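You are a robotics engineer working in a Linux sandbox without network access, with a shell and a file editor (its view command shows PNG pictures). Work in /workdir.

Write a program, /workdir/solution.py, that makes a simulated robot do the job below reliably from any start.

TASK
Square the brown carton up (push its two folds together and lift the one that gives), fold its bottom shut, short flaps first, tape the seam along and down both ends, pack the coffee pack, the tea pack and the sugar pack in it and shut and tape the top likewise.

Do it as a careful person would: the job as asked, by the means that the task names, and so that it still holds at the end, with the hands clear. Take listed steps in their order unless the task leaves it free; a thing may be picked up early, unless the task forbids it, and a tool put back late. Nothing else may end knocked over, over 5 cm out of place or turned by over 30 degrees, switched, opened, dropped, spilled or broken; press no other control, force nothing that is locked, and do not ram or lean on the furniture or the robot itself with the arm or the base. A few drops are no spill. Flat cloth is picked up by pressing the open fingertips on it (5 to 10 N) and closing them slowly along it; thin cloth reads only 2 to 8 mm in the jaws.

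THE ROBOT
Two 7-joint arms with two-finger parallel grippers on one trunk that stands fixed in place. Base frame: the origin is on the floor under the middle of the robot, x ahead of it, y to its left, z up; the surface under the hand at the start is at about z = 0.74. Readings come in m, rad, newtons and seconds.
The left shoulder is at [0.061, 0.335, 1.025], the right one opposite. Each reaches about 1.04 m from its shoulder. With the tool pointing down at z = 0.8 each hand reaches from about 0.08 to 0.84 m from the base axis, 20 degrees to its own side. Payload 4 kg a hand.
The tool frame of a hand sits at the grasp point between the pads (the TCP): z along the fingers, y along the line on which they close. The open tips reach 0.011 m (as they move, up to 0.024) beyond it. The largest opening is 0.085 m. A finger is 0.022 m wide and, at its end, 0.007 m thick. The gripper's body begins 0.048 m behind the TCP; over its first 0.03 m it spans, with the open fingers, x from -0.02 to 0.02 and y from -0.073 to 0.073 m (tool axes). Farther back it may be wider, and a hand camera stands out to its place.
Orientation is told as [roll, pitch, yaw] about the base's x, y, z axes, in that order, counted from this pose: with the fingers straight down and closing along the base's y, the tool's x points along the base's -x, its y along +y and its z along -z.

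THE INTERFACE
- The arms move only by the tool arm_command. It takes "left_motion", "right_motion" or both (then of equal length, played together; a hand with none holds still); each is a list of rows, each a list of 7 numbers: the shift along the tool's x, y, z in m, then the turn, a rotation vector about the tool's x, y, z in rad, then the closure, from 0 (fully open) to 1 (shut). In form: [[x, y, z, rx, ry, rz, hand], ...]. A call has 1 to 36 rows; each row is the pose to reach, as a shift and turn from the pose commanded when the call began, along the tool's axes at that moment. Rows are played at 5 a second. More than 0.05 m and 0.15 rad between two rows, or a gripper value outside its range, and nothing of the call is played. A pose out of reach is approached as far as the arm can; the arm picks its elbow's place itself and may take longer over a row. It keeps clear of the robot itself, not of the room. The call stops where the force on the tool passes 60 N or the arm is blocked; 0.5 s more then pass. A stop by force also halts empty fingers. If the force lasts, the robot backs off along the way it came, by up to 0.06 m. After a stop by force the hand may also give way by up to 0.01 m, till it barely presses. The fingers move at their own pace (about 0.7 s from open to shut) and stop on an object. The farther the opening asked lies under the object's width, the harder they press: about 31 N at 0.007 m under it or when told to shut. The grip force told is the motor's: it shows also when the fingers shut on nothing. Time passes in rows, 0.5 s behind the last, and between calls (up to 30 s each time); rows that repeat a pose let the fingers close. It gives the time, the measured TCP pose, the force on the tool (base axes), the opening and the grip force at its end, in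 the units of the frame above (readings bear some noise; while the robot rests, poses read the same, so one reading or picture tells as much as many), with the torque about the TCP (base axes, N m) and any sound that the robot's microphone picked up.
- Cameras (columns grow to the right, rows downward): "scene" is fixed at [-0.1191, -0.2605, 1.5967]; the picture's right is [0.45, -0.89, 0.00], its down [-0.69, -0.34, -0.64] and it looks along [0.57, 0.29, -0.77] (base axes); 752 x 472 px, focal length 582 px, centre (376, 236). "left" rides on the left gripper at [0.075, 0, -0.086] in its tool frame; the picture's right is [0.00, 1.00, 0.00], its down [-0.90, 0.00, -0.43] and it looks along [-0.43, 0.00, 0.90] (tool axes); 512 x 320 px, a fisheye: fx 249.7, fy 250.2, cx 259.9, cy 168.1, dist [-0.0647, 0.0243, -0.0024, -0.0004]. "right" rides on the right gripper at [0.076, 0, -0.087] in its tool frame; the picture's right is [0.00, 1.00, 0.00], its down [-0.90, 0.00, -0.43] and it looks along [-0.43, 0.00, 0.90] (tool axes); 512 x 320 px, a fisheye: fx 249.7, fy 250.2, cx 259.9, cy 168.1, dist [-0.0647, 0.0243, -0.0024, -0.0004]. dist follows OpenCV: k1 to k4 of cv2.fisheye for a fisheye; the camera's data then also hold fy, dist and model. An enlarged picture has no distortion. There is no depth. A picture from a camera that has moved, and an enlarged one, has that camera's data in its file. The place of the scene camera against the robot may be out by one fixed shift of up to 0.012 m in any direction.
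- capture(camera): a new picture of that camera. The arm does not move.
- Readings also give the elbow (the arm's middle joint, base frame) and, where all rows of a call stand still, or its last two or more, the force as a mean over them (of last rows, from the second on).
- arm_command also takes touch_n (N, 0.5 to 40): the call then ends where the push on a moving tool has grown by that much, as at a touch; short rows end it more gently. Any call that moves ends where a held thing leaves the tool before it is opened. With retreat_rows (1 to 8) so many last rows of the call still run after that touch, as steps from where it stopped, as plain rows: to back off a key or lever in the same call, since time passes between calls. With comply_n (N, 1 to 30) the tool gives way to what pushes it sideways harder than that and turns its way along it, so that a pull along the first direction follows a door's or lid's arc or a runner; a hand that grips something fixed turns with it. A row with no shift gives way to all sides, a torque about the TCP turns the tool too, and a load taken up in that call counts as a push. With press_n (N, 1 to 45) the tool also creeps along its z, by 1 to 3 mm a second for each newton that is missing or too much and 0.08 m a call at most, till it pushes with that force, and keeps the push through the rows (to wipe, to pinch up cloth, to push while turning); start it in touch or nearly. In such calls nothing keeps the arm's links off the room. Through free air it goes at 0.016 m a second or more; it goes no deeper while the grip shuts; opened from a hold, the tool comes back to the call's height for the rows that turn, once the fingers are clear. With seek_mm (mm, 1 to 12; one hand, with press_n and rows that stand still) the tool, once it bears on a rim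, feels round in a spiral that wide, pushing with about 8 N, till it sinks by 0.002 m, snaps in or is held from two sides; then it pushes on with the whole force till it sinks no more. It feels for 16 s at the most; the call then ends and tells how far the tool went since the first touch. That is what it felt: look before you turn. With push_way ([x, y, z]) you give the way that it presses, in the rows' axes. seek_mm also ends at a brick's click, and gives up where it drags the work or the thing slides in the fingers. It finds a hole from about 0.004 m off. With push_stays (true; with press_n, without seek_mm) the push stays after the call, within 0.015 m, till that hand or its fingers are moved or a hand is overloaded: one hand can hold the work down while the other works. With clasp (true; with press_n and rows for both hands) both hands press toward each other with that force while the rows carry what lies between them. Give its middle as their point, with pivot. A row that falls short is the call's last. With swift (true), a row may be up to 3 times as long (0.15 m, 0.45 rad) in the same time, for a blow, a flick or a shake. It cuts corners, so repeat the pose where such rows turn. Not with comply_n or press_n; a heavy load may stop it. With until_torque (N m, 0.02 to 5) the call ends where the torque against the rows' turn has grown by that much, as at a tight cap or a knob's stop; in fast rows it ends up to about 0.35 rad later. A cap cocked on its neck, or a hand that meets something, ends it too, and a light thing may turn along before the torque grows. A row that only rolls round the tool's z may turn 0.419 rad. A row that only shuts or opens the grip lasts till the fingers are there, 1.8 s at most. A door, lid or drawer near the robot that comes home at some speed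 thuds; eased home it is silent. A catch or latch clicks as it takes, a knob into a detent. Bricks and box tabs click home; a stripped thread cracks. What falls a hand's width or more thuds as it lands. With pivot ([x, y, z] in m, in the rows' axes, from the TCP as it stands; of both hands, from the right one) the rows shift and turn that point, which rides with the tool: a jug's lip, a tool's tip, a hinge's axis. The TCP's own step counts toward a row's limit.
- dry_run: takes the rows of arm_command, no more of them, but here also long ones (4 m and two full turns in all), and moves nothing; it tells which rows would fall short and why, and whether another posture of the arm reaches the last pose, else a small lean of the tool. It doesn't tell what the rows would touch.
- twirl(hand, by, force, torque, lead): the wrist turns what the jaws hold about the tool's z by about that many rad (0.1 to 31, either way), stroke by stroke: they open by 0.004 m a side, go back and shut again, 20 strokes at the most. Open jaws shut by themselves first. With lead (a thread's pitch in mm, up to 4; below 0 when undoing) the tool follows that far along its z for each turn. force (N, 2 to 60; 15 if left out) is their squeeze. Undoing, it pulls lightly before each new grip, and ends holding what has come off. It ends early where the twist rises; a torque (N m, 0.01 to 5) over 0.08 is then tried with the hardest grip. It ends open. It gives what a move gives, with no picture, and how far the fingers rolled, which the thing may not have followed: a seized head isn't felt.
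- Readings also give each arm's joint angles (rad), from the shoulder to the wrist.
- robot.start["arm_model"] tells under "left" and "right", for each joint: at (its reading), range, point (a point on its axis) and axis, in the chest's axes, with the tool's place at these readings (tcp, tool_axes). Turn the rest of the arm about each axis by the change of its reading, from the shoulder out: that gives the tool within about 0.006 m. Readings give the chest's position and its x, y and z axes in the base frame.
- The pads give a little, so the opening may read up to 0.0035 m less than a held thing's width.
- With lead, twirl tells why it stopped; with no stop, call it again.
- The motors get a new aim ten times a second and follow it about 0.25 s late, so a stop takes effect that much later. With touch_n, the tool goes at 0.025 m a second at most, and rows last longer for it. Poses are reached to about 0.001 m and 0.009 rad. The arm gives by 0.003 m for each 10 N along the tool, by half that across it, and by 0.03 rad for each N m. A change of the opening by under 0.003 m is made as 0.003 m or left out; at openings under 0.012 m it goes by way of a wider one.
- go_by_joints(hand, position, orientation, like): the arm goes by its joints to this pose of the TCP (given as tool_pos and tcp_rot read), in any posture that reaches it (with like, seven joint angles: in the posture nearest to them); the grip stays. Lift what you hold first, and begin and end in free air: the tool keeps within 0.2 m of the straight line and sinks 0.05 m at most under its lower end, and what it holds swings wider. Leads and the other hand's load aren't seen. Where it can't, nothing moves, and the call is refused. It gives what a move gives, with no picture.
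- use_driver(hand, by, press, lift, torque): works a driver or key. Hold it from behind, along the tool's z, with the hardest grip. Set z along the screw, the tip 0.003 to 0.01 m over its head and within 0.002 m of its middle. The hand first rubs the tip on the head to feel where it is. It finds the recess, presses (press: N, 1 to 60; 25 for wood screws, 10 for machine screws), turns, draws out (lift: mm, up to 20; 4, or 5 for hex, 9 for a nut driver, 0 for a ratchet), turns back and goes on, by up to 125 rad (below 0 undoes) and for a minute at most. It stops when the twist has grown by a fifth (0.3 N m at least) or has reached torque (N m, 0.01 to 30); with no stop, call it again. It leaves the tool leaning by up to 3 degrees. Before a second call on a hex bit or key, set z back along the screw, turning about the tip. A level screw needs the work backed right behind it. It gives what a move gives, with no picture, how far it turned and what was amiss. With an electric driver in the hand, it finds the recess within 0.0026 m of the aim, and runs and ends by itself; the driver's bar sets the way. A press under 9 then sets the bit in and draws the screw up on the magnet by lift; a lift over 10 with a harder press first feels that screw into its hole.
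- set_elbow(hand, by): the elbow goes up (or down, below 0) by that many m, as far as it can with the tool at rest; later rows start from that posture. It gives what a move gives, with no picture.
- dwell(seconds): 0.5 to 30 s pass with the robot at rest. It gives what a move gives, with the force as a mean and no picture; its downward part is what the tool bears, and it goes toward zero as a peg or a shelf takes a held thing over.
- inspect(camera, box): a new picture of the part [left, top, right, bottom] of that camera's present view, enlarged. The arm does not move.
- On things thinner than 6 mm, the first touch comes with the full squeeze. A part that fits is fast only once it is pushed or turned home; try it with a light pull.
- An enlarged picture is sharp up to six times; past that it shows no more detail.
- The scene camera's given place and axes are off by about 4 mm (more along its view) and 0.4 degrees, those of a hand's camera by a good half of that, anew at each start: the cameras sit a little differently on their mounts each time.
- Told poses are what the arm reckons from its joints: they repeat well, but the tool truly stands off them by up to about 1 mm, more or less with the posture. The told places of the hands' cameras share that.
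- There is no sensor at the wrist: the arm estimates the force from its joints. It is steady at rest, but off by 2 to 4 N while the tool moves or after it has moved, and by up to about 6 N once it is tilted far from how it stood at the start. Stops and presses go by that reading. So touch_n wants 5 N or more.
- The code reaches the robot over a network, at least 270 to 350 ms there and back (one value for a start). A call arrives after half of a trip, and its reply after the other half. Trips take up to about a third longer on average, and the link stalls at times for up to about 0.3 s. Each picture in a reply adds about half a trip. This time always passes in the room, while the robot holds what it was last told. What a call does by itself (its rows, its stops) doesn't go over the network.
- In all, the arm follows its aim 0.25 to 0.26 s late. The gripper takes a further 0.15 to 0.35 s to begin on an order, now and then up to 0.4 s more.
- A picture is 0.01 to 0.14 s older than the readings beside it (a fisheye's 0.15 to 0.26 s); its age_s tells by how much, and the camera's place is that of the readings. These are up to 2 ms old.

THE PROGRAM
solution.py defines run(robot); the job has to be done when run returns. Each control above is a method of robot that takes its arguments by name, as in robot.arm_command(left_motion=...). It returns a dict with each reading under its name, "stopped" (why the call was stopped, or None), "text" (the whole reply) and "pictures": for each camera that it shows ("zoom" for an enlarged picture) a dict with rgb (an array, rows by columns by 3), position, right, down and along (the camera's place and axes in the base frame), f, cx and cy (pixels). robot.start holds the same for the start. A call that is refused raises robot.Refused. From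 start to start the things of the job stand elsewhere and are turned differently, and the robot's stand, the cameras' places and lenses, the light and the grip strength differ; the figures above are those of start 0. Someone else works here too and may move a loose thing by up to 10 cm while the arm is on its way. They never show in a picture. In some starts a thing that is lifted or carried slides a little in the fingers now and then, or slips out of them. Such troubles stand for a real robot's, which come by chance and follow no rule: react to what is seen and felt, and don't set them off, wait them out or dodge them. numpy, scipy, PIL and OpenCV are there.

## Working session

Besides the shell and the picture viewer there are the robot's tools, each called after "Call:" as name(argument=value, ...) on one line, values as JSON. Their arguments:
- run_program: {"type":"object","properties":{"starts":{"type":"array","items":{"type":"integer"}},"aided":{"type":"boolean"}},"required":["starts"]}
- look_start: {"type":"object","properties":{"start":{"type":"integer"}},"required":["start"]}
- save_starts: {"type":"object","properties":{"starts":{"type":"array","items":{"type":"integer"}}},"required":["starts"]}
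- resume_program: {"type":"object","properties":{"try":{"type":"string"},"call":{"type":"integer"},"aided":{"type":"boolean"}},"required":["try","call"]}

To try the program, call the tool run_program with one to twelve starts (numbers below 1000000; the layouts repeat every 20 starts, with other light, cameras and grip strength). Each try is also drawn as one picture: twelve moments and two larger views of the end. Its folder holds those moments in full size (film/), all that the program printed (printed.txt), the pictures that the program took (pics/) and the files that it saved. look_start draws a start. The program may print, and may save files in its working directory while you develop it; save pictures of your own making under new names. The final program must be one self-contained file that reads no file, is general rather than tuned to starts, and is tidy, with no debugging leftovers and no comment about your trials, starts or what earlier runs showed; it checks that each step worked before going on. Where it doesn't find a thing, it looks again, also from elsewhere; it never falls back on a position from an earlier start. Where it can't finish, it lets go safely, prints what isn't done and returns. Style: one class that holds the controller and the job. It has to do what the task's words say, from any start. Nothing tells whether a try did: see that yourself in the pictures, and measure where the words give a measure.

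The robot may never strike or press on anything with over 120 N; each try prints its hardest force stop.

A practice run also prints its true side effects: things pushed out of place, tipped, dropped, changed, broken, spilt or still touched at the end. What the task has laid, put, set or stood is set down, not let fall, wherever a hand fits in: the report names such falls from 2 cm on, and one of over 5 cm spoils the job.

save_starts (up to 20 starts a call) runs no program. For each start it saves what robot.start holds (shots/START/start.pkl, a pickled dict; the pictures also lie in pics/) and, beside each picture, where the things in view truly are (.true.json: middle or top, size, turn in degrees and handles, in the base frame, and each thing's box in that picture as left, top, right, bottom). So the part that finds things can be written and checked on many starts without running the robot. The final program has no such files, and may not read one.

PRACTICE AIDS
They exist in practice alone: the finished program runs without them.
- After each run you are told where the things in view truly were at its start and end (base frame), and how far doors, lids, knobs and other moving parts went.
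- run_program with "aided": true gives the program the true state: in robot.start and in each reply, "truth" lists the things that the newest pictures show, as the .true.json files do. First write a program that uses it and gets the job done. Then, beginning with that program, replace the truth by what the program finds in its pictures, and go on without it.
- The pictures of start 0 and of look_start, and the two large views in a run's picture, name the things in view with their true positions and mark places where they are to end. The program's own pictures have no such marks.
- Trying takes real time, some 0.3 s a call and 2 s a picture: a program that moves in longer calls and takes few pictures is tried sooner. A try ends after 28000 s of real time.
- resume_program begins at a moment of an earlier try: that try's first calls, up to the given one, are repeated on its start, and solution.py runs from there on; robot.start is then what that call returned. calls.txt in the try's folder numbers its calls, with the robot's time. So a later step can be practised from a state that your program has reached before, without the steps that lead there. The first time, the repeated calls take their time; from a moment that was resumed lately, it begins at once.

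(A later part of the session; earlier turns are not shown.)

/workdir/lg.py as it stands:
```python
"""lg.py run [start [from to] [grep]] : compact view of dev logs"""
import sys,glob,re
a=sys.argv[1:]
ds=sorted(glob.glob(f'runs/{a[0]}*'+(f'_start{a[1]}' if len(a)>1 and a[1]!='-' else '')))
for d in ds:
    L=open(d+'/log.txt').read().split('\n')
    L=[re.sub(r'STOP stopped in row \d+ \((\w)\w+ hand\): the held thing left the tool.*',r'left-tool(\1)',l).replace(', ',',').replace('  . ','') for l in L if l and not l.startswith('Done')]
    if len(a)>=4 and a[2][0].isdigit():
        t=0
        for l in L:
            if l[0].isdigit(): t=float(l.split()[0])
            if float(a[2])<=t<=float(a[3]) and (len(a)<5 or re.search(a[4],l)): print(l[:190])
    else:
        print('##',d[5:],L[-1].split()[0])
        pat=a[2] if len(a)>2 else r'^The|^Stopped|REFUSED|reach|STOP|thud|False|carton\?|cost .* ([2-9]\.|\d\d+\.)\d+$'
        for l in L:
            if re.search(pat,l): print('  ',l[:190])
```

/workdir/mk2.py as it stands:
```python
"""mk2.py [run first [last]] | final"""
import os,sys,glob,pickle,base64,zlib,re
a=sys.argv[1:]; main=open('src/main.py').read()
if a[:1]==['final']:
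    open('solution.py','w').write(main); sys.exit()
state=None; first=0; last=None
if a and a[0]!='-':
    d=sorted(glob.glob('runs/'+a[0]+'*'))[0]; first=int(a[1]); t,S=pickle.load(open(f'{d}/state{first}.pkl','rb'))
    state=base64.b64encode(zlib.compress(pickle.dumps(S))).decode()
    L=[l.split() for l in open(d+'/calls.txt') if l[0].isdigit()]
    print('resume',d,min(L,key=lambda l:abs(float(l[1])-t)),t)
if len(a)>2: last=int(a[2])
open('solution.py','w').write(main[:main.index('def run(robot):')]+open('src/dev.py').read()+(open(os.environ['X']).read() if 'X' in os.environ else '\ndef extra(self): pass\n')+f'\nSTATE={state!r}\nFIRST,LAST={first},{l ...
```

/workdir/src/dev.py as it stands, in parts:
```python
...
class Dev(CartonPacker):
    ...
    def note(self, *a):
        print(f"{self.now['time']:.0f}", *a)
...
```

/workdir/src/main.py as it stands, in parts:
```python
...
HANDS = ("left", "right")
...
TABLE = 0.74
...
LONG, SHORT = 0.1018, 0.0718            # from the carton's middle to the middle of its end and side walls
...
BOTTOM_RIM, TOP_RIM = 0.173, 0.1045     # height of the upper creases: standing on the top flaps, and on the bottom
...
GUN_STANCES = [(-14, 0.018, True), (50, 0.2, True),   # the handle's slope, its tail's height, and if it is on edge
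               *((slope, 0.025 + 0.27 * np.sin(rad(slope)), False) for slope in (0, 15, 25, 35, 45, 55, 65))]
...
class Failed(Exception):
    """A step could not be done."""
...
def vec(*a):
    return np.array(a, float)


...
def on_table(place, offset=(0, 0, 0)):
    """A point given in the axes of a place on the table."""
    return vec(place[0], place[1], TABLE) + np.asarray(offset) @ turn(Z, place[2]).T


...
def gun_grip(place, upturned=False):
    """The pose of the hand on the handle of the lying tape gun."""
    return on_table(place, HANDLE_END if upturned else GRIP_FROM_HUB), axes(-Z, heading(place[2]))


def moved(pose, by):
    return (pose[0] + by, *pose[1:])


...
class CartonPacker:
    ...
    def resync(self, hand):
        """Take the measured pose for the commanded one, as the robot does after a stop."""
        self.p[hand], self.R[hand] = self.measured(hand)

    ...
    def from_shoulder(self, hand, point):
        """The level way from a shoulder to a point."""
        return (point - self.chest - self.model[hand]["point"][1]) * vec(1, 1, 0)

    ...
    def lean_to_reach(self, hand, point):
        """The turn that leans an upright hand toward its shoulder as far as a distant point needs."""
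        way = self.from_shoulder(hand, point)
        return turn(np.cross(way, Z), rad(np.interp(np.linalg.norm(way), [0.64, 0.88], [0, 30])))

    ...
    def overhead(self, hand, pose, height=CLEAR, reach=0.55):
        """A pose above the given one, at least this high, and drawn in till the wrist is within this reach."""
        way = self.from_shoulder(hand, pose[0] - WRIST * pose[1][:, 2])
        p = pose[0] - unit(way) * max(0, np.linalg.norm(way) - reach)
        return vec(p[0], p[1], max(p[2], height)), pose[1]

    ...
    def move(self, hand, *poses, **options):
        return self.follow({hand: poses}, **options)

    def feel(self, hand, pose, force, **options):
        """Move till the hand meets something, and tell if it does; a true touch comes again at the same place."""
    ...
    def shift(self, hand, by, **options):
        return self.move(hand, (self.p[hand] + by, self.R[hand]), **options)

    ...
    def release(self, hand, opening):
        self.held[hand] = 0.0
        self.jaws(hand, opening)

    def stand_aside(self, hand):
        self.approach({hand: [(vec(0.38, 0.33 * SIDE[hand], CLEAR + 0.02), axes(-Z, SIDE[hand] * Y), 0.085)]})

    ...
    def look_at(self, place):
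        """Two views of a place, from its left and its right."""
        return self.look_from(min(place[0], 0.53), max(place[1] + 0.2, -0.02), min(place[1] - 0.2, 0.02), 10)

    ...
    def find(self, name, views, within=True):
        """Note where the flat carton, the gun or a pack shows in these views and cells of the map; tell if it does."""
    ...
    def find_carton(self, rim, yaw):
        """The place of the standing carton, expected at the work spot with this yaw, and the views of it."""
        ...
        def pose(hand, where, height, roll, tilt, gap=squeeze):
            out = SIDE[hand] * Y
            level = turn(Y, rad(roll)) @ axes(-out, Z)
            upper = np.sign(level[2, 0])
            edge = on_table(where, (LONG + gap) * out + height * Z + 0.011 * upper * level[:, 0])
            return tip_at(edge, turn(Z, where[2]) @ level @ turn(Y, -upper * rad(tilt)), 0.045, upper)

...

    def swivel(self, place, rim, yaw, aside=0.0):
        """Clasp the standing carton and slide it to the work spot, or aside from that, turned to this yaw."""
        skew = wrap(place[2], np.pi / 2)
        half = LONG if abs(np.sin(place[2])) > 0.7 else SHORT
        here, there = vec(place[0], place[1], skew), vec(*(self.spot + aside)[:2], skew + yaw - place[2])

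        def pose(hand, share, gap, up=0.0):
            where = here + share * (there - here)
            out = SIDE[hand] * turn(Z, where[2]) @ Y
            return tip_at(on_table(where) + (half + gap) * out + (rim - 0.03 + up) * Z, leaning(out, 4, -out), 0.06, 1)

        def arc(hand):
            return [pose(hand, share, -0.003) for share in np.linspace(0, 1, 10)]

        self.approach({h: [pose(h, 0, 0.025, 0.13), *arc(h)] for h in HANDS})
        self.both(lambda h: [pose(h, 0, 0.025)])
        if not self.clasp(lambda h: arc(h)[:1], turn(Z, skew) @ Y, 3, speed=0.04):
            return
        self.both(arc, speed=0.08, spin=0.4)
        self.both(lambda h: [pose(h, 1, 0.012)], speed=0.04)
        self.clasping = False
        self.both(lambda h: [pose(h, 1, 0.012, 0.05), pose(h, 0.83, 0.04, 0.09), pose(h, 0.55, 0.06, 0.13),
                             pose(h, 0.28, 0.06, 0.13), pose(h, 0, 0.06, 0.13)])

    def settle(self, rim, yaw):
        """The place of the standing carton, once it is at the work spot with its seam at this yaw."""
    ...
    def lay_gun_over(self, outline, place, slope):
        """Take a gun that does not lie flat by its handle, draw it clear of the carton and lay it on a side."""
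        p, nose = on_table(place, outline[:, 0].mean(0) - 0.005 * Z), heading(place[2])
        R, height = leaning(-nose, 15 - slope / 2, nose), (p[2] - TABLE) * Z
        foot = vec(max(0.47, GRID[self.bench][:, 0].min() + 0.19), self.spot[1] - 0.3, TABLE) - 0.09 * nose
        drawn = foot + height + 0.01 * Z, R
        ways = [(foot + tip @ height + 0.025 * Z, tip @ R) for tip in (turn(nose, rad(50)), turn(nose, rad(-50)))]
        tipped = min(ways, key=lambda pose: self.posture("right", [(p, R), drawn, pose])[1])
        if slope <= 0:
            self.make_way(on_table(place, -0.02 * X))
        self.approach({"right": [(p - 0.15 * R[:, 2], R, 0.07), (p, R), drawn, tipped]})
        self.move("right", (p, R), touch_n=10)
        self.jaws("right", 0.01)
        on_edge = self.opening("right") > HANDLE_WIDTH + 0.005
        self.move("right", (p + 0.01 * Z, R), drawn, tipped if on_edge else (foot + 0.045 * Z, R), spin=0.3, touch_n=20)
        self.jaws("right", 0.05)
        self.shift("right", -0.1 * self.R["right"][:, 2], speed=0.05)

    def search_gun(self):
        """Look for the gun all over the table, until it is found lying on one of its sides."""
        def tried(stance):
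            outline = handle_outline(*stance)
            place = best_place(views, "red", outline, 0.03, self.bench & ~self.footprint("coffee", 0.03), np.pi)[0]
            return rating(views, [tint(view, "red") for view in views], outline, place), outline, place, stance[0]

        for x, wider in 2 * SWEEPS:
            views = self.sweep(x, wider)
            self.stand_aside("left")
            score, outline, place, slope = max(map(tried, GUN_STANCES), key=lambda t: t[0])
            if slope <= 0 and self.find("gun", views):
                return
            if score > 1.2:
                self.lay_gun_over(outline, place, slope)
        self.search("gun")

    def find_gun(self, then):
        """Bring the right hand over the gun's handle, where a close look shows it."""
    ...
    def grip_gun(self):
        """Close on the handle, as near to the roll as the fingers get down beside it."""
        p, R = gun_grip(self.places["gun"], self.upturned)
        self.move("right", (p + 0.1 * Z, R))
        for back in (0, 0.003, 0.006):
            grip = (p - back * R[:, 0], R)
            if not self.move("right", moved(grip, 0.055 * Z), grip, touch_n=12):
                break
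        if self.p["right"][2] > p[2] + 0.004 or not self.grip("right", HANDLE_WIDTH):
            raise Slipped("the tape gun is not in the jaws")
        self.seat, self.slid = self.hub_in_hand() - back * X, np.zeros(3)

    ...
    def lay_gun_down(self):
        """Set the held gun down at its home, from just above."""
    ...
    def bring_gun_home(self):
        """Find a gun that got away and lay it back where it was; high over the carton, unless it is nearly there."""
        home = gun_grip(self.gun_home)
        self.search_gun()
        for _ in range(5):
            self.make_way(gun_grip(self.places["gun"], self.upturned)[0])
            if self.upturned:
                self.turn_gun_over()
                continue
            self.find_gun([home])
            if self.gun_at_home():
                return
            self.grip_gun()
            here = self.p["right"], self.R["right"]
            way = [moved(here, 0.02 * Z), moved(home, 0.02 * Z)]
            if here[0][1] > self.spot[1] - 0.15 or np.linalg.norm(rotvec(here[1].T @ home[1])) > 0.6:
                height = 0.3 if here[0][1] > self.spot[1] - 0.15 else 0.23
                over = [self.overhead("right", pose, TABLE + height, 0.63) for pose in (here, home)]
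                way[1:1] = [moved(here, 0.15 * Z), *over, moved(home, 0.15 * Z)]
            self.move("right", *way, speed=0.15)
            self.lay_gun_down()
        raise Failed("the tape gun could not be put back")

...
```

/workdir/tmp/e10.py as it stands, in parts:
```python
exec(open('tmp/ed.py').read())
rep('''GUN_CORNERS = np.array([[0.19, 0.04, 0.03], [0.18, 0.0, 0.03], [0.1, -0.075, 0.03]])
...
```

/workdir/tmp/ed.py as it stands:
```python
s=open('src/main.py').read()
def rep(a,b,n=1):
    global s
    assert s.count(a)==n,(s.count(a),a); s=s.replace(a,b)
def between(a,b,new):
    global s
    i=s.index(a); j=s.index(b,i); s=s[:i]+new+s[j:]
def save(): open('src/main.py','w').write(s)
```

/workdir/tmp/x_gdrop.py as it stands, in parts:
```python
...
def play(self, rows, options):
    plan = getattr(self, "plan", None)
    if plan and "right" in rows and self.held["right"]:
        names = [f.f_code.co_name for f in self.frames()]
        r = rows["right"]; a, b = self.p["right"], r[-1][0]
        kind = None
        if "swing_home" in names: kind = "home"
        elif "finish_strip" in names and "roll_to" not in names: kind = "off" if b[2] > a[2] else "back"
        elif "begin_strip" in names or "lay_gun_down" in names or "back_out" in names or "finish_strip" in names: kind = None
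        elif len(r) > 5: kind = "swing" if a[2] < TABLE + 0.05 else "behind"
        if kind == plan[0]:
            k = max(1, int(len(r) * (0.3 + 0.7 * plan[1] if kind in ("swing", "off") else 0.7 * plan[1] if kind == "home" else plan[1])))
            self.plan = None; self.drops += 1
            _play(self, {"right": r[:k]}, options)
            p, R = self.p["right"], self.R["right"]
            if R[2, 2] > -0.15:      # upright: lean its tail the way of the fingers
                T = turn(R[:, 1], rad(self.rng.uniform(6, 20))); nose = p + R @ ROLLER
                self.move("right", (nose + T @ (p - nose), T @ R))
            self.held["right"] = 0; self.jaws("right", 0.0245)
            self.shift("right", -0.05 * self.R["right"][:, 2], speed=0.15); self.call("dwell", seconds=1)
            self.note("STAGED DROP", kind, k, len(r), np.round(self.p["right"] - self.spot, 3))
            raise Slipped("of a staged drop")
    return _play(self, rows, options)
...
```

```bash
cd /workdir && python3 - <<'E'
exec(open('tmp/ed.py').read())
rep('''    def swivel(self, place, rim, yaw, aside=0.0):
''','''    def swivel(self, place, rim, yaw, aside=0.0, squeeze=0.003):
''')
rep("return [pose(hand, share, -0.003) for share in np.linspace(0, 1, 10)]","return [pose(hand, share, -squeeze) for share in np.linspace(0, 1, 10)]")
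save()
E
cat > tmp/x_sq.py <<'E'

def extra(self):
    for h in HANDS: self.resync(h)
    place = self.find_carton(TOP_RIM, 0)[0]
    for k, sq in enumerate((0.003, 0.005, 0.007, 0.009)):
        goal = on_table(place) + vec(0.03 * (-1) ** k, 0, 0)
        self.swivel(place, TOP_RIM, 0, goal - self.spot, sq)
        new = self.find_carton(TOP_RIM, 0)[0]
        self.note("SQ", sq, np.round(new - place, 4)); place = new
E
X=tmp/x_sq.py python3 mk2.py 077_start344 8 8
```

```text
resume runs/077_start344 ['440', '1253.6', 's', 'arm_command'] 1253.6
```

Call:
resume_program(try="077_start344", call=440, aided=true)

```text
start 344: the program ran to its end; ended at 1482 s after 62 calls; force stops 0; side effects: none; picture: runs/080_start344/film.png
truly, at the start (base frame, m): brown carton middle [0.477, -0.167, 0.742], turned -113.0 degrees; coffee pack middle [0.404, 0.047, 0.76], turned 16.0 degrees; brown carton inside top [0.436, -0.15, 0.813], turned -113.0 degrees; tea pack middle [0.351, 0.186, 0.759], turned 96.0 degrees; sugar pack middle [0.51, 0.113, 0.756], turned -91.0 degrees; brown carton back wall middle [0.423, -0.296, 0.751], turned to 178.0 degrees (shut 90.0, open 0.0); brown carton back top flap middle [0.502, -0.329, 0.751], turned to 0.0 degrees (shut 90.0, open 0.0); brown carton right wall middle [0.411, -0.324, 0.744], turned to 2.0 degrees (shut 90.0, open 0.0); brown carton right top flap middle [0.487, -0.356, 0.744], turned to -0.0 degrees (shut 90.0, open 0.0); brown carton back bottom flap middle [0.343, -0.262, 0.751], turned to 0.0 degrees (shut 90.0, open 0.0); brown carton front top flap middle [0.557, -0.201, 0.742], turned to 0.0 degrees (shut 90.0, open 0.0); brown carton left wall middle [0.489, -0.139, 0.748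], turned to 2.0 degrees (shut 90.0, open 0.0); brown carton left top flap middle [0.565, -0.171, 0.748], turned to 0.0 degrees (shut 90.0, open 0.0); brown carton right bottom flap middle [0.335, -0.291, 0.744], turned to -0.0 degrees (shut 90.0, open 0.0); brown carton left bottom flap middle [0.413, -0.107, 0.748], turned to 0.0 degrees (shut 90.0, open 0.0); brown carton front bottom flap middle [0.398, -0.133, 0.742], turned to 0.0 degrees (shut 90.0, open 0.0)
truly, at the end (base frame, m): brown carton middle [0.439, -0.047, 0.792], turned 0.0 degrees; brown carton front top flap middle [0.439, -0.075, 0.866], turned to 50.2 degrees (shut 90.0, open 0.0); brown carton back top flap middle [0.439, -0.164, 0.866], turned to 50.8 degrees (shut 90.0, open 0.0); brown carton right top flap middle [0.505, -0.119, 0.841], turned to 86.8 degrees (shut 90.0, open 0.0); brown carton left top flap middle [0.373, -0.119, 0.841], turned to 86.8 degrees (shut 90.0, open 0.0); brown carton back wall middle [0.439, -0.191, 0.792], turned to 90.1 degrees (shut 90.0, open 0.0); brown carton right wall middle [0.541, -0.12, 0.792], turned to 89.9 degrees (shut 90.0, open 0.0); red tape gun middle [0.493, -0.505, 0.769], turned 16.0 degrees; brown carton left wall middle [0.337, -0.119, 0.792], turned to 89.9 degrees (shut 90.0, open 0.0)
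truly, parts that move: brown carton back wall turns from 90 (shut) to 0 (open) degrees: 178 at the start, 46.1 to 178 on the way, 90.1 at the end; brown carton back top flap turns from 90 (shut) to 0 (open) degrees: 0 at the start, -0.6 to 91.4 on the way, 50.8 at the end; brown carton right wall turns from 90 (shut) to 0 (open) degrees: 2 at the start, 2 to 133.9 on the way, 89.9 at the end; brown carton right top flap turns from 90 (shut) to 0 (open) degrees: -0 at the start, -0 to 105.8 on the way, 86.8 at the end; brown carton back bottom flap turns from 90 (shut) to 0 (open) degrees: 0 at the start, 0 to 90.3 on the way, 90 at the end; brown carton front top flap turns from 90 (shut) to 0 (open) degrees: 0 at the start, -1.2 to 90.3 on the way, 50.2 at the end; brown carton left wall turns from 90 (shut) to 0 (open) degrees: 2 at the start, 2 to 133.9 on the way, 89.9 at the end; brown carton left top flap turns from 90 (shut) to 0 (open) degrees: 0 at the start, 0 to 105.2 on the way, 86.8 at the end
all done
```

```bash
cd /workdir && d=$(ls -d runs/080*); grep -E "SQ|clasp|carton" $d/log.txt | cut -c1-200
```

```text
1262 carton [0.4476, -0.1258, -0.0056] [1.0, 0.75, 0.75, 0.74, 0.72, 0.76] true [0.45, -0.055, 0.792] 0 bbf=90 btf=51 bw=90 fbf=90 ftf=51 lbf=90 ltf=87 lw=90 rtf=87 rw=90
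1287   . clasp l[0.4495, -0.0397, 0.8309] F[-0.6, 9.7, 1.3] w0.0601 r[0.4476, -0.2126, 0.8314] F[0.0, -9.5, -1.1] w0.0605
1316 carton [0.4678, -0.1233, -0.0008] [1.0, 0.74, 0.74, 0.73, 0.74, 0.75] true [0.47, -0.053, 0.792] 0 bbf=90 btf=51 bw=90 fbf=90 ftf=50 lbf=90 ltf=87 lw=90 rtf=87 rw=90
1316 SQ 0.003 [0.0202 0.0024 0.0048]
1342   . clasp l[0.4697, -0.0367, 0.8308] F[0.8, 11.3, 1.4] w0.0601 r[0.4689, -0.2094, 0.8315] F[-0.3, -12.9, -0.2] w0.0605
1371 carton [0.4371, -0.1216, 0.0069] [0.98, 0.74, 0.75, 0.73, 0.7, 0.75] true [0.44, -0.051, 0.792] 0 bbf=90 btf=51 bw=90 fbf=90 ftf=50 ltf=87 lw=90 rbf=90 rtf=87 rw=90
1371 SQ 0.005 [-0.0307  0.0017  0.0077]
1396   . clasp l[0.4383, -0.0349, 0.83] F[0.4, 16.6, 3.2] w0.0605 r[0.4387, -0.2075, 0.8312] F[1.4, -17.4, -3.0] w0.0605
1426 carton [0.4673, -0.12, 0.0005] [1.0, 0.74, 0.74, 0.73, 0.73, 0.75] true [0.47, -0.049, 0.792] 0 bbf=90 btf=51 bw=90 fbf=90 ftf=50 lbf=90 ltf=87 lw=90 rtf=87 rw=90
1426 SQ 0.007 [ 0.0302  0.0016 -0.0064]
1452   . clasp l[0.4697, -0.0339, 0.8307] F[-1.9, 18.0, 3.0] w0.0605 r[0.4686, -0.2063, 0.831] F[1.4, -18.6, -2.5] w0.0605
1481 carton [0.4361, -0.118, -0.0015] [0.98, 0.74, 0.75, 0.74, 0.72, 0.75] true [0.439, -0.047, 0.792] 0 bbf=90 btf=51 bw=90 fbf=90 ftf=50 ltf=87 lw=90 rbf=90 rtf=87 rw=90
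1481 SQ 0.009 [-0.0313  0.002  -0.002 ]
```

```bash
cd /workdir && python3 - <<'E'
exec(open('tmp/ed.py').read())
rep("aside=0.0, squeeze=0.003):","aside=0.0):")
rep('''        half = LONG if abs(np.sin(place[2])) > 0.7 else SHORT
''','''        half = LONG if abs(np.sin(place[2])) > 0.7 else SHORT
        squeeze = 0.0055 if rim == TOP_RIM else 0.003       # upright, it may be heavy with the packs
''')
save()
E
cat > tmp/x_beh.py <<'E'

def put_at(self, place):
    self.find_gun([gun_grip(place)]); self.grip_gun()
    a, b = (self.p["right"], self.R["right"]), gun_grip(place)
    self.move("right", moved(a, 0.15 * Z), *(self.overhead("right", x, TABLE + 0.3, 0.63) for x in (a, b)), moved(b, 0.15 * Z), speed=0.15)
    self.note("STAGED at", place)

def extra(self):
    for h in HANDS: self.resync(h)
    self.rim = BOTTOM_RIM
    for dx, dy, yaw in ((0.162, -0.05, -1.62), (0.03, -0.235, -1.75), (0.17, -0.03, -1.94)):
        c = self.settle(BOTTOM_RIM, 0)
        place = vec(c[0] + dx, c[1] + dy, yaw)
        self.swivel(c, BOTTOM_RIM, 0, vec(-0.07, 0, 0) if dx > 0.1 else vec(0, 0.06, 0)); self.stand_aside("left")
        put_at(self, place)
        self.feel("right", moved(gun_grip(place), -0.012 * Z), 10); self.release("right", 0.05); self.shift("right", 0.17 * Z)
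        self.settle(BOTTOM_RIM, 0)
        self.note("STAGED DROP")
        self.bring_gun_home()
        self.note("HOME")
    self.settle(BOTTOM_RIM, 0)
E
X=tmp/x_beh.py python3 mk2.py 077_start347 4 4
```

```text
resume runs/077_start347 ['143', '423.2', 's', 'arm_command'] 423.2
```

Call:
resume_program(try="077_start347", call=143, aided=true)

```text
start 347: the program ran to its end; ended at 786 s after 132 calls; force stops 0; side effects: none; picture: runs/081_start347/film.png
truly, at the start (base frame, m): brown carton middle [0.493, -0.123, 0.742], turned -54.0 degrees; coffee pack middle [0.43, 0.086, 0.76], turned -125.0 degrees; brown carton inside top [0.456, -0.149, 0.813], turned -54.0 degrees; tea pack middle [0.608, 0.074, 0.759], turned 173.0 degrees; sugar pack middle [0.652, 0.199, 0.756], turned 62.0 degrees; brown carton back bottom flap middle [0.504, -0.287, 0.751], turned to 0.0 degrees (shut 90.0, open 0.0); brown carton back wall middle [0.574, -0.237, 0.751], turned to 178.0 degrees (shut 90.0, open 0.0); brown carton right bottom flap middle [0.524, -0.31, 0.744], turned to -0.0 degrees (shut 90.0, open 0.0); brown carton front bottom flap middle [0.422, -0.173, 0.742], turned to 0.0 degrees (shut 90.0, open 0.0); brown carton left bottom flap middle [0.408, -0.147, 0.748], turned to 0.0 degrees (shut 90.0, open 0.0); brown carton left wall middle [0.475, -0.099, 0.748], turned to 2.0 degrees (shut 90.0, open 0.0); brown carton back top flap middle [0.644, -0.187, 0.751], turned to 0.0 degrees (shut 90.0, open 0.0); brown carton front top flap middle [0.563, -0.073, 0.742], turned to 0.0 degrees (shut 90.0, open 0.0); brown carton left top flap middle [0.542, -0.051, 0.748], turned to 0.0 degrees (shut 90.0, open 0.0); serving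 board middle [0.58, 0.415, 0.748], turned -90.0 degrees; carton leaflet middle [0.85, -0.133, 0.873], turned -84.0 degrees
truly, at the end (base frame, m): brown carton middle [0.329, -0.34, 0.861], turned -56.0 degrees; coffee pack middle [0.43, 0.086, 0.76], turned -125.0 degrees; brown carton inside top [0.389, -0.3, 0.906], turned -56.0 degrees; tea pack middle [0.617, 0.09, 0.759], turned -180.0 degrees; sugar pack middle [0.652, 0.199, 0.756], turned 62.0 degrees; brown carton back bottom flap middle [0.427, -0.279, 0.935], turned to 51.1 degrees (shut 90.0, open 0.0); brown carton right bottom flap middle [0.427, -0.356, 0.909], turned to 88.1 degrees (shut 90.0, open 0.0); brown carton front bottom flap middle [0.352, -0.325, 0.934], turned to 51.2 degrees (shut 90.0, open 0.0); brown carton back wall middle [0.451, -0.264, 0.861], turned to 91.7 degrees (shut 90.0, open 0.0); brown carton right wall middle [0.446, -0.387, 0.861], turned to 88.3 degrees (shut 90.0, open 0.0); brown carton left bottom flap middle [0.352, -0.247, 0.909], turned to 88.1 degrees (shut 90.0, open 0.0); brown carton left wall middle [0.333, -0.217, 0.861], turned to 88.3 degrees (shut 90.0, open 0.0); brown carton back top flap middle [0.451, -0.263, 0.775], turned to -0.8 degrees (shut 90.0, open 0.0); brown carton right top flap middle [0.446, -0.386, 0.779], turned to 1.2 degrees (shut 90.0, open 0.0); brown carton front top flap middle [0.33, -0.34, 0.775], turned to 1.4 degrees (shut 90.0, open 0.0); brown carton left top flap middle [0.333, -0.217, 0.779], turned to 0.0 degrees (shut 90.0, open 0.0)
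truly, parts that move: brown carton back bottom flap turns from 90 (shut) to 0 (open) degrees: 0 at the start, 0 to 90.3 on the way, 51.1 at the end; brown carton back wall turns from 90 (shut) to 0 (open) degrees: 178 at the start, 45.8 to 178 on the way, 91.7 at the end; brown carton right bottom flap turns from 90 (shut) to 0 (open) degrees: -0 at the start, -0 to 147.9 on the way, 88.1 at the end; brown carton front bottom flap turns from 90 (shut) to 0 (open) degrees: 0 at the start, 0 to 90.3 on the way, 51.2 at the end; brown carton left bottom flap turns from 90 (shut) to 0 (open) degrees: 0 at the start, 0 to 148.5 on the way, 88.1 at the end; brown carton left wall turns from 90 (shut) to 0 (open) degrees: 2 at the start, 2 to 134.2 on the way, 88.3 at the end; brown carton back top flap turns from 90 (shut) to 0 (open) degrees: 0 at the start, -0.8 to 0.6 on the way, -0.8 at the end; brown carton front top flap turns from 90 (shut) to 0 (open) degrees: 0 at the start, 0 to 1.5 on the way, 1.4 at the end
Stopped, because the carton does not stand as it should. Not done: extra
```

```bash
cd /workdir && d=$(ls -d runs/081*); grep -E "STAGED|HOME|carton|find gun|reach|touch|Stopped|cost" $d/log.txt | sed 's/\[[0-9., ]*\] true/ true/' | cut -c1-150
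```

```text
430 carton [0.4834, -0.1148, 0.0011]  true [0.485, -0.187, 0.861] 0 bbf=52 bw=90 fbf=52 lbf=89 lw=90 rbf=88
481 find gun True [0.717, -0.505, 0.153] [1.0, 0.21] err [2.1, -0.2] -0.2
496 STAGED at [ 0.64535937 -0.16478806 -1.62      ]
503   . feel r[0.6228, -0.0942, 0.7699] F[-4.3, 0.4, -0.1] w0.022 ! touch
505   . feel r[0.6226, -0.0943, 0.7699] F[-3.3, 1.3, 0.1] w0.022 ! touch
518 carton [0.4144, -0.1148, -0.013]  true [0.417, -0.187, 0.861] 0 bbf=51 bw=91 fbf=52 lbf=89 lw=89 rbf=88 rw=89
572 carton [0.4859, -0.1155, 0.0039]  true [0.487, -0.187, 0.861] 0 bbf=51 bw=90 fbf=52 lbf=89 lw=90 rbf=88 rw=90
572 STAGED DROP
592 find gun(up) False [0.717, -0.505, 0.153] [0.67, 0.32, 0.3, 0.24] 
608 carton [0.486, -0.1153, 0.0043]  true [0.487, -0.187, 0.861] 0 bbf=51 bw=90 fbf=52 lbf=89 lw=90 rbf=88
653 cost right lay_gun_over [ 0.8  0.6  0.3  1.   0.1  1.8 -2.1] 1.39
716 find gun True [0.572, -0.451, -1.585] [1.0, 0.35, 0.23] err [-0.6, 0.3] 0.2
729 find gun True [0.572, -0.452, -1.581] [1.0, 0.18] err [-0.5, -0.1] 0.4
747   . feel r[0.6478, -0.5414, 0.7697] F[-0.2, 0.9, -3.5] w0.022 ! touch
749   . feel r[0.6469, -0.5411, 0.7696] F[-1.0, 0.4, -2.4] w0.022 ! touch
757 find gun True [0.715, -0.504, 0.165] [1.0, 0.32, 0.17] err [3.0, -0.8] -0.5
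757 HOME
785 carton?  true [0.329, -0.34, 0.861] -56 bbf=51 bw=92 fbf=51 lbf=88 lw=88 rbf=88 rw=88
Stopped, because the carton does not stand as it should. Not done: extra
```

```bash
cd /workdir && python3 - <<'E'
exec(open('tmp/ed.py').read())
rep('''        self.move("right", (p + 0.01 * Z, R), drawn, tipped if on_edge else (foot + 0.045 * Z, R), spin=0.3, touch_n=20)
''','''        self.move("right", (p + 0.01 * Z, R), (vec(p[0], *drawn[0][1:]), R), drawn,
                  tipped if on_edge else (foot + 0.045 * Z, R), spin=0.3, touch_n=20)
''')
rep('''            self.stand_aside("left")
            score, outline, place, slope = max(map(tried, GUN_STANCES), key=lambda t: t[0])
            if slope <= 0 and self.find("gun", views):
                return
            if score > 1.2:
                self.lay_gun_over(outline, place, slope)
''','''            score, outline, place, slope = max(map(tried, GUN_STANCES), key=lambda t: t[0])
            flat = slope <= 0 and (self.find("gun", views) or (score > 1.2 and self.find("gun", self.look_at(place))))
            self.stand_aside("left")
            if flat:
                return
            if score > 1.2:
                self.lay_gun_over(outline, place, slope)
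''')
save()
E
python3 tmp/lint.py 120 | tail -2; X=tmp/x_beh.py python3 mk2.py 077_start347 4 4
```

```text
no doc: [('vec', 1), ('unit', 1), ('rotvec', 1), ('heading', 1), ('wrap', 1), ('moved', 1), ('closure', 1), ('morph', 1), ('run', 1), ('__init__', 22), ('call', 3), ('measured', 2), ('opening', 1), ('force', 1), ('move', 1), ('shift', 1), ('jaws', 1), ('release', 2), ('stand_aside', 1), ('look', 1), ('in_carton', 1), ('gun_at_home', 2), ('steps', 9)]
long Counter() 1568
resume runs/077_start347 ['143', '423.2', 's', 'arm_command'] 423.2
```

Call:
resume_program(try="077_start347", call=143, aided=true)

```text
start 347: the program ran to its end; ended at 686 s after 94 calls; force stops 0; side effects: none; picture: runs/082_start347/film.png
truly, at the start (base frame, m): brown carton middle [0.493, -0.123, 0.742], turned -54.0 degrees; coffee pack middle [0.43, 0.086, 0.76], turned -125.0 degrees; brown carton inside top [0.456, -0.149, 0.813], turned -54.0 degrees; tea pack middle [0.608, 0.074, 0.759], turned 173.0 degrees; sugar pack middle [0.652, 0.199, 0.756], turned 62.0 degrees; brown carton back bottom flap middle [0.504, -0.287, 0.751], turned to 0.0 degrees (shut 90.0, open 0.0); brown carton back wall middle [0.574, -0.237, 0.751], turned to 178.0 degrees (shut 90.0, open 0.0); brown carton right bottom flap middle [0.524, -0.31, 0.744], turned to -0.0 degrees (shut 90.0, open 0.0); brown carton front bottom flap middle [0.422, -0.173, 0.742], turned to 0.0 degrees (shut 90.0, open 0.0); brown carton left bottom flap middle [0.408, -0.147, 0.748], turned to 0.0 degrees (shut 90.0, open 0.0); brown carton left wall middle [0.475, -0.099, 0.748], turned to 2.0 degrees (shut 90.0, open 0.0); brown carton back top flap middle [0.644, -0.187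, 0.751], turned to 0.0 degrees (shut 90.0, open 0.0); brown carton front top flap middle [0.563, -0.073, 0.742], turned to 0.0 degrees (shut 90.0, open 0.0); brown carton left top flap middle [0.542, -0.051, 0.748], turned to 0.0 degrees (shut 90.0, open 0.0); serving board middle [0.58, 0.415, 0.748], turned -90.0 degrees; carton leaflet middle [0.85, -0.133, 0.873], turned -84.0 degrees
truly, at the end (base frame, m): brown carton middle [0.431, -0.188, 0.861], turned 0.0 degrees; coffee pack middle [0.43, 0.086, 0.76], turned -125.0 degrees; brown carton inside top [0.431, -0.116, 0.906], turned 0.0 degrees; tea pack middle [0.607, 0.087, 0.759], turned -174.0 degrees; sugar pack middle [0.654, 0.212, 0.756], turned 65.0 degrees; brown carton right bottom flap middle [0.499, -0.115, 0.909], turned to 88.2 degrees (shut 90.0, open 0.0); brown carton back bottom flap middle [0.435, -0.072, 0.934], turned to 51.3 degrees (shut 90.0, open 0.0); brown carton front bottom flap middle [0.431, -0.16, 0.934], turned to 51.4 degrees (shut 90.0, open 0.0); brown carton right wall middle [0.535, -0.115, 0.861], turned to 88.2 degrees (shut 90.0, open 0.0); brown carton left bottom flap middle [0.367, -0.117, 0.909], turned to 88.6 degrees (shut 90.0, open 0.0); brown carton back wall middle [0.435, -0.044, 0.861], turned to 91.8 degrees (shut 90.0, open 0.0); brown carton right top flap middle [0.535, -0.116, 0.779], turned to 0.0 degrees (shut 90.0, open 0.0); brown carton left wall middle [0.331, -0.116, 0.861], turned to 88.2 degrees (shut 90.0, open 0.0); brown carton front top flap middle [0.431, -0.187, 0.775], turned to 0.8 degrees (shut 90.0, open 0.0); brown carton back top flap middle [0.435, -0.044, 0.775], turned to 0.5 degrees (shut 90.0, open 0.0); red tape gun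 middle [0.712, 0.015, 0.767], turned -95.0 degrees
truly, parts that move: brown carton back bottom flap turns from 90 (shut) to 0 (open) degrees: 0 at the start, 0 to 51.5 on the way, 51.3 at the end; brown carton back wall turns from 90 (shut) to 0 (open) degrees: 178 at the start, 90.2 to 178 on the way, 91.8 at the end; brown carton right bottom flap turns from 90 (shut) to 0 (open) degrees: -0 at the start, -0 to 88.3 on the way, 88.2 at the end; brown carton front bottom flap turns from 90 (shut) to 0 (open) degrees: 0 at the start, 0 to 51.5 on the way, 51.4 at the end; brown carton left bottom flap turns from 90 (shut) to 0 (open) degrees: 0 at the start, 0 to 88.7 on the way, 88.6 at the end; brown carton left wall turns from 90 (shut) to 0 (open) degrees: 2 at the start, 2 to 89.8 on the way, 88.2 at the end; brown carton back top flap turns from 90 (shut) to 0 (open) degrees: 0 at the start, 0 to 0.5 on the way, 0.5 at the end; brown carton front top flap turns from 90 (shut) to 0 (open) degrees: 0 at the start, 0 to 0.9 on the way, 0.8 at the end
Stopped, because the right hand lost what it held. Not done: extra
```

```bash
cd /workdir && d=$(ls -d runs/082*); grep -E "STAGED|HOME|carton|find gun|reach|Stopped|cost" $d/log.txt | sed 's/\[[0-9., ]*\] true/ true/' | cut -c1-100
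```

```text
430 carton [0.4833, -0.115, -0.0018]  true [0.485, -0.187, 0.861] 0 bbf=52 bw=90 fbf=52 lbf=89 lw=90
480 find gun True [0.718, -0.506, 0.145] [1.0, 0.24] err [2.3, -1.2] -0.7
495 STAGED at [ 0.64534524 -0.16498672 -1.62      ]
519 carton [0.4265, -0.1144, -0.0098]  true [0.427, -0.187, 0.861] 0 bbf=51 bw=91 fbf=52 lbf=89 lw=8
573 carton [0.4857, -0.1163, -0.0059]  true [0.485, -0.188, 0.861] 0 bbf=51 bw=91 fbf=52 lbf=89 lw=8
573 STAGED DROP
587 find gun(up) False [0.718, -0.506, 0.145] [0.69, 0.35, 0.28, 0.26] 
604 find gun True [0.644, -0.165, -1.636] [0.9, 0.35, 0.18, 0.14] err [-2.4, 1.2] -0.7
614 carton [0.4854, -0.1155, 0.0045]  true [0.485, -0.188, 0.861] 0 bbf=51 bw=91 fbf=52 lbf=89 lw=89
672 find gun True [0.645, -0.166, -1.623] [1.0, 0.24, 0.16] err [-2.0, 0.3] 0.0
Stopped, because the right hand lost what it held. Not done: extra
```

```bash
cd /workdir && python3 lg.py 082 347 614 700 | cut -c1-200
```

```text
614 carton [0.4854,-0.1155,0.0045] [0.9,0.69,0.69,0.68,0.67,0.64] true [0.485,-0.188,0.861] 0 bbf=51 bw=91 fbf=52 lbf=89 lw=89 rbf=88
638 swivel l[0.4846,-0.0063,0.9011] F[1.6,0.8,0.9] w0.0605 r[0.4858,-0.2244,0.9003] F[-2.1,0.3,-1.8] w0.0605
640 clasp l[0.4867,-0.0293,0.8999] F[-1.1,8.1,1.6] w0.0605 r[0.4866,-0.2016,0.8999] F[-0.7,-9.4,-1.8] w0.0605
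643 swivel l[0.4317,-0.0297,0.8999] F[-1.0,8.9,1.9] w0.0605 r[0.4312,-0.2018,0.8999] F[0.6,-9.1,-4.0] w0.0605
644 swivel l[0.4302,-0.0198,0.9006] F[0.5,-0.1,-2.4] w0.0605 r[0.4305,-0.212,0.8998] F[-2.0,1.4,-2.0] w0.0605
646 swivel l[0.4851,0.0287,1.0307] F[-0.8,-0.3,-0.9] w0.0605 r[0.4858,-0.2599,1.0303] F[-0.6,0.9,-1.7] w0.0605
672 find gun True [0.645,-0.166,-1.623] [1.0,0.24,0.16] err [-2.0,0.3] 0.0
674 grip_gun r[0.6219,-0.0948,0.8706] F[-1.6,0.6,-0.4] w0.0505
679 grip_gun r[0.6221,-0.0945,0.7702] F[-0.8,1.2,-1.4] w0.0505
680 grip True 0.022 0.0
680 hub [ 70.  -25.4 -27.1] T [ 0.08 -0.   -0.33] grip 21.9
684 bring_gun_home r[0.6219,-0.0946,0.9984] F[-1.7,1.0,0.0] w0.0105 ! left-tool(r)
Stopped,because the right hand lost what it held. Not done: extra
```

```bash
cd /workdir && python3 - <<'E'
exec(open('tmp/ed.py').read())
between('''            here = self.p["right"], self.R["right"]
            way = [moved(here''','''            self.lay_gun_down()
        raise Failed("the tape gun could not be put back")''','''            p, R = self.p["right"] + 0.02 * Z, self.R["right"]
            clear = vec(max(p[0], 0.36), min(p[1], self.spot[1] - 0.3), p[2])
            self.move("right", (p, R), (clear, R), moved(home, 0.02 * Z), speed=0.15)
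''')
rep('''"""Find a gun that got away and lay it back where it was; high over the carton, unless it is nearly there."""''','''"""Find a gun that got away and carry it, low and round the carton, back to where it was."""''')
rep('''        p, R = gun_grip(self.places["gun"], self.upturned)
        self.move("right", (p + 0.1 * Z, R))
''','''        p, R = gun_grip(self.places["gun"], self.upturned)
        if np.linalg.norm(self.from_shoulder("right", p)) > 0.68:
            R = self.lean_to_reach("right", p) @ R
        self.move("right", (p + 0.1 * Z, R))
''')
save()
x=open('tmp/x_beh.py').read()
x=x.replace('''self.move("right", moved(a, 0.15 * Z), *(self.overhead("right", x, TABLE + 0.3, 0.63) for x in (a, b)), moved(b, 0.15 * Z), speed=0.15)''','''self.move("right", moved(a, 0.02 * Z), (vec(b[0][0], self.spot[1] - 0.3, b[0][2] + 0.02), b[1]), moved(b, 0.02 * Z), speed=0.15)''')
x=x.replace('''        self.bring_gun_home()
''','''        try: self.bring_gun_home()
        except Slipped: self.note("The SLIP"); self.release("right", 0.06); self.bring_gun_home()
''').replace("(0.17, -0.03, -1.94))","(0.215, 0.0, -1.94))")
open('tmp/x_beh.py','w').write(x)
E
python3 tmp/lint.py 120 | tail -1; X=tmp/x_beh.py python3 mk2.py 077_start347 4 4
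```

```text
long Counter() 1566
resume runs/077_start347 ['143', '423.2', 's', 'arm_command'] 423.2
```

Call:
resume_program(try="077_start347", call=143, aided=true)

```text
start 347: the program ran to its end; ended at 1213 s after 298 calls; force stops 0; side effects: none; picture: runs/083_start347/film.png
truly, at the start (base frame, m): brown carton middle [0.493, -0.123, 0.742], turned -54.0 degrees; coffee pack middle [0.43, 0.086, 0.76], turned -125.0 degrees; brown carton inside top [0.456, -0.149, 0.813], turned -54.0 degrees; tea pack middle [0.608, 0.074, 0.759], turned 173.0 degrees; sugar pack middle [0.652, 0.199, 0.756], turned 62.0 degrees; brown carton back bottom flap middle [0.504, -0.287, 0.751], turned to 0.0 degrees (shut 90.0, open 0.0); brown carton back wall middle [0.574, -0.237, 0.751], turned to 178.0 degrees (shut 90.0, open 0.0); brown carton right bottom flap middle [0.524, -0.31, 0.744], turned to -0.0 degrees (shut 90.0, open 0.0); brown carton front bottom flap middle [0.422, -0.173, 0.742], turned to 0.0 degrees (shut 90.0, open 0.0); brown carton left bottom flap middle [0.408, -0.147, 0.748], turned to 0.0 degrees (shut 90.0, open 0.0); brown carton left wall middle [0.475, -0.099, 0.748], turned to 2.0 degrees (shut 90.0, open 0.0); brown carton back top flap middle [0.644, -0.187, 0.751], turned to 0.0 degrees (shut 90.0, open 0.0); brown carton front top flap middle [0.563, -0.073, 0.742], turned to 0.0 degrees (shut 90.0, open 0.0); brown carton left top flap middle [0.542, -0.051, 0.748], turned to 0.0 degrees (shut 90.0, open 0.0); serving board middle [0.58, 0.415, 0.748], turned -90.0 degrees; carton leaflet middle [0.85, -0.133, 0.873], turned -84.0 degrees
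truly, at the end (base frame, m): brown carton middle [0.485, -0.187, 0.861], turned 0.0 degrees; coffee pack middle [0.43, 0.086, 0.76], turned -125.0 degrees; tea pack middle [0.617, 0.09, 0.759], turned -180.0 degrees; sugar pack middle [0.652, 0.199, 0.756], turned 62.0 degrees; brown carton back bottom flap middle [0.489, -0.071, 0.935], turned to 51.2 degrees (shut 90.0, open 0.0); brown carton front bottom flap middle [0.485, -0.159, 0.934], turned to 51.4 degrees (shut 90.0, open 0.0); brown carton back wall middle [0.489, -0.043, 0.861], turned to 91.8 degrees (shut 90.0, open 0.0); brown carton left bottom flap middle [0.421, -0.116, 0.909], turned to 88.5 degrees (shut 90.0, open 0.0); brown carton right bottom flap middle [0.553, -0.114, 0.909], turned to 88.2 degrees (shut 90.0, open 0.0); brown carton left wall middle [0.385, -0.115, 0.861], turned to 88.2 degrees (shut 90.0, open 0.0); brown carton back top flap middle [0.489, -0.044, 0.775], turned to 0.5 degrees (shut 90.0, open 0.0); brown carton front top flap middle [0.485, -0.186, 0.775], turned to 1.1 degrees (shut 90.0, open 0.0); brown carton left top flap middle [0.385, -0.115, 0.779], turned to 0.0 degrees (shut 90.0, open 0.0); brown carton right top flap middle [0.589, -0.115, 0.779], turned to 0.0 degrees (shut 90.0, open 0.0); red tape gun middle [0.685, -0.519, 0.769], turned 9.0 degrees
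truly, parts that move: brown carton back bottom flap turns from 90 (shut) to 0 (open) degrees: 0 at the start, 0 to 51.5 on the way, 51.2 at the end; brown carton back wall turns from 90 (shut) to 0 (open) degrees: 178 at the start, 90.2 to 178 on the way, 91.8 at the end; brown carton right bottom flap turns from 90 (shut) to 0 (open) degrees: -0 at the start, -0 to 88.3 on the way, 88.2 at the end; brown carton front bottom flap turns from 90 (shut) to 0 (open) degrees: 0 at the start, 0 to 51.5 on the way, 51.4 at the end; brown carton left bottom flap turns from 90 (shut) to 0 (open) degrees: 0 at the start, 0 to 88.7 on the way, 88.5 at the end; brown carton left wall turns from 90 (shut) to 0 (open) degrees: 2 at the start, 2 to 89.8 on the way, 88.2 at the end; brown carton back top flap turns from 90 (shut) to 0 (open) degrees: 0 at the start, 0 to 0.5 on the way, 0.5 at the end; brown carton front top flap turns from 90 (shut) to 0 (open) degrees: 0 at the start, 0 to 2.2 on the way, 1.1 at the end
all done
```

```bash
cd /workdir && d=$(ls -d runs/083*); grep -E "STAGED|HOME|carton|find gun|reach|Stopped|cost|SLIP|grip " $d/log.txt | sed 's/\[[0-9., ]*\] true/ true/' | cut -c1-100
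```

```text
431 carton [0.4836, -0.1146, -0.0007]  true [0.485, -0.187, 0.861] 0 bbf=52 bw=90 fbf=52 lbf=89 lw=9
480 find gun True [0.717, -0.504, 0.15] [1.0, 0.23] err [1.7, -0.1] -0.4
489 grip True 0.022 0.0
489 hub [ 68.6 -25.1 -26.2] T [-0.05 -0.07 -0.27] grip 21.7
496 STAGED at [ 0.6455625 -0.1645641 -1.62     ]
512 carton [0.4214, -0.1146, 0.0002]  true [0.423, -0.187, 0.861] 0 bbf=51 bw=91 fbf=52 lbf=89 lw=89
565 carton [0.4852, -0.1152, 0.0036]  true [0.486, -0.187, 0.861] 0 bbf=51 bw=91 fbf=52 lbf=89 lw=89
565 STAGED DROP
580 find gun(up) False [0.717, -0.504, 0.15] [0.63, 0.34, 0.28, 0.27] 
596 find gun True [0.644, -0.203, -1.625] [0.86, 0.21, 0.2] err [-0.8, 1.2] -0.1
607 carton [0.4851, -0.1152, 0.0067]  true [0.486, -0.187, 0.861] 0 bbf=51 bw=91 fbf=52 lbf=89 lw=89
663 find gun True [0.644, -0.205, -1.615] [1.0, 0.23] err [-0.2, -0.5] 0.4
672 grip True 0.022 0.0
672 hub [ 68.6 -24.8 -26.3] T [ 0.37 -0.24 -0.39] grip 22.0
678 hub [ 69.7 -24.5 -21.6] T [-0.15 -0.19 -0.13] grip 21.9
693 find gun True [0.713, -0.504, 0.156] [1.0, 0.22] err [1.1, 0.9] -0.1
693 HOME
707 carton [0.4285, -0.1155, -0.0013]  true [0.43, -0.188, 0.861] 0 bbf=51 bw=92 fbf=52 lbf=89 lw=88
760 carton [0.4856, -0.1153, 0.0006]  true [0.486, -0.187, 0.861] 0 bbf=51 bw=92 fbf=52 lbf=89 lw=88
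810 find gun True [0.714, -0.505, 0.154] [1.0, 0.18] err [2.0, 0.4] -0.2
819 grip True 0.022 0.0
819 hub [ 68.4 -25.6 -26.4] T [ 0.02  0.24 -0.38] grip 21.5
824 STAGED at [ 0.5156125  -0.35028493 -1.75      ]
843 carton [0.4858, -0.0555, -0.0071]  true [0.485, -0.127, 0.861] 0 bbf=51 bw=92 fbf=51 lbf=88 lw=8
897 carton [0.4838, -0.114, -0.0033]  true [0.484, -0.186, 0.861] 0 bbf=51 bw=92 fbf=51 ftf=2 lbf=88
897 STAGED DROP
912 find gun True [0.516, -0.381, -1.752] [1.0, 0.25, 0.22, 0.2] err [-1.5, 0.8] -0.4
930 carton [0.4837, -0.1143, -0.002]  true [0.484, -0.186, 0.861] 0 bbf=51 bw=92 fbf=51 ftf=2 lbf=88
938 find gun True [0.516, -0.381, -1.747] [0.99, 0.19] err [-1.3, 0.1] -0.1
946 grip True 0.022 0.0
946 hub [ 69.9 -24.9 -26.7] T [ 0.03  0.23 -0.43] grip 21.6
952 hub [ 70.1 -25.5 -25.1] T [-0.33 -0.31 -0.43] grip 22.0
966 find gun True [0.714, -0.504, 0.165] [1.0, 0.17] err [1.0, 1.1] 0.4
966 HOME
981 carton [0.4839, -0.1132, -0.0022]  true [0.484, -0.186, 0.861] 0 bbf=51 bw=92 fbf=51 lbf=88 lw=8
1031 find gun True [0.714, -0.505, 0.16] [1.0, 0.16] err [1.2, 0.6] 0.1
1039 grip True 0.022 0.0
1039 hub [ 68.6 -25.5 -26.4] T [-0.19  0.19 -0.29] grip 21.8
1047 STAGED at [ 0.69889732 -0.11316975 -1.94      ]
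1067 carton [0.4152, -0.1148, -0.0103]  true [0.416, -0.187, 0.861] 0 bbf=51 bw=92 fbf=51 lbf=88 lw=
1121 carton [0.4852, -0.1148, -0.0061]  true [0.485, -0.187, 0.861] 0 bbf=51 bw=92 fbf=51 lbf=88 lw=
1121 STAGED DROP
1136 find gun True [0.698, -0.112, -1.971] [1.0, 0.26, 0.25, 0.15] err [-2.4, 0.6] -1.9
1154 carton [0.4851, -0.1145, -0.0047]  true [0.485, -0.187, 0.861] 0 bbf=51 bw=92 fbf=51 lbf=88 lw=
1166 find gun True [0.699, -0.113, -1.943] [1.0, 0.25, 0.23] err [-2.1, -0.1] -0.3
1175 grip True 0.022 -0.1
1175 hub [ 70.1 -25.  -35.5] T [-0.36 -0.11 -0.18] grip 22.4
1183 hub [ 74.2 -24.7 -19.2] T [-0.01 -0.31 -0.08] grip 21.8
1198 find gun True [0.723, -0.504, 0.16] [1.0, 0.17] err [1.7, 1.2] 0.2
1198 HOME
1212 carton [0.4849, -0.1148, -0.0049]  true [0.485, -0.187, 0.861] 0 bbf=51 bw=92 fbf=51 lbf=88 lw=
```

```bash
cd /workdir && cp src/main.py tmp/main_084.py && python3 mk2.py final && cmp solution.py src/main.py
```

```text
(no output)
```

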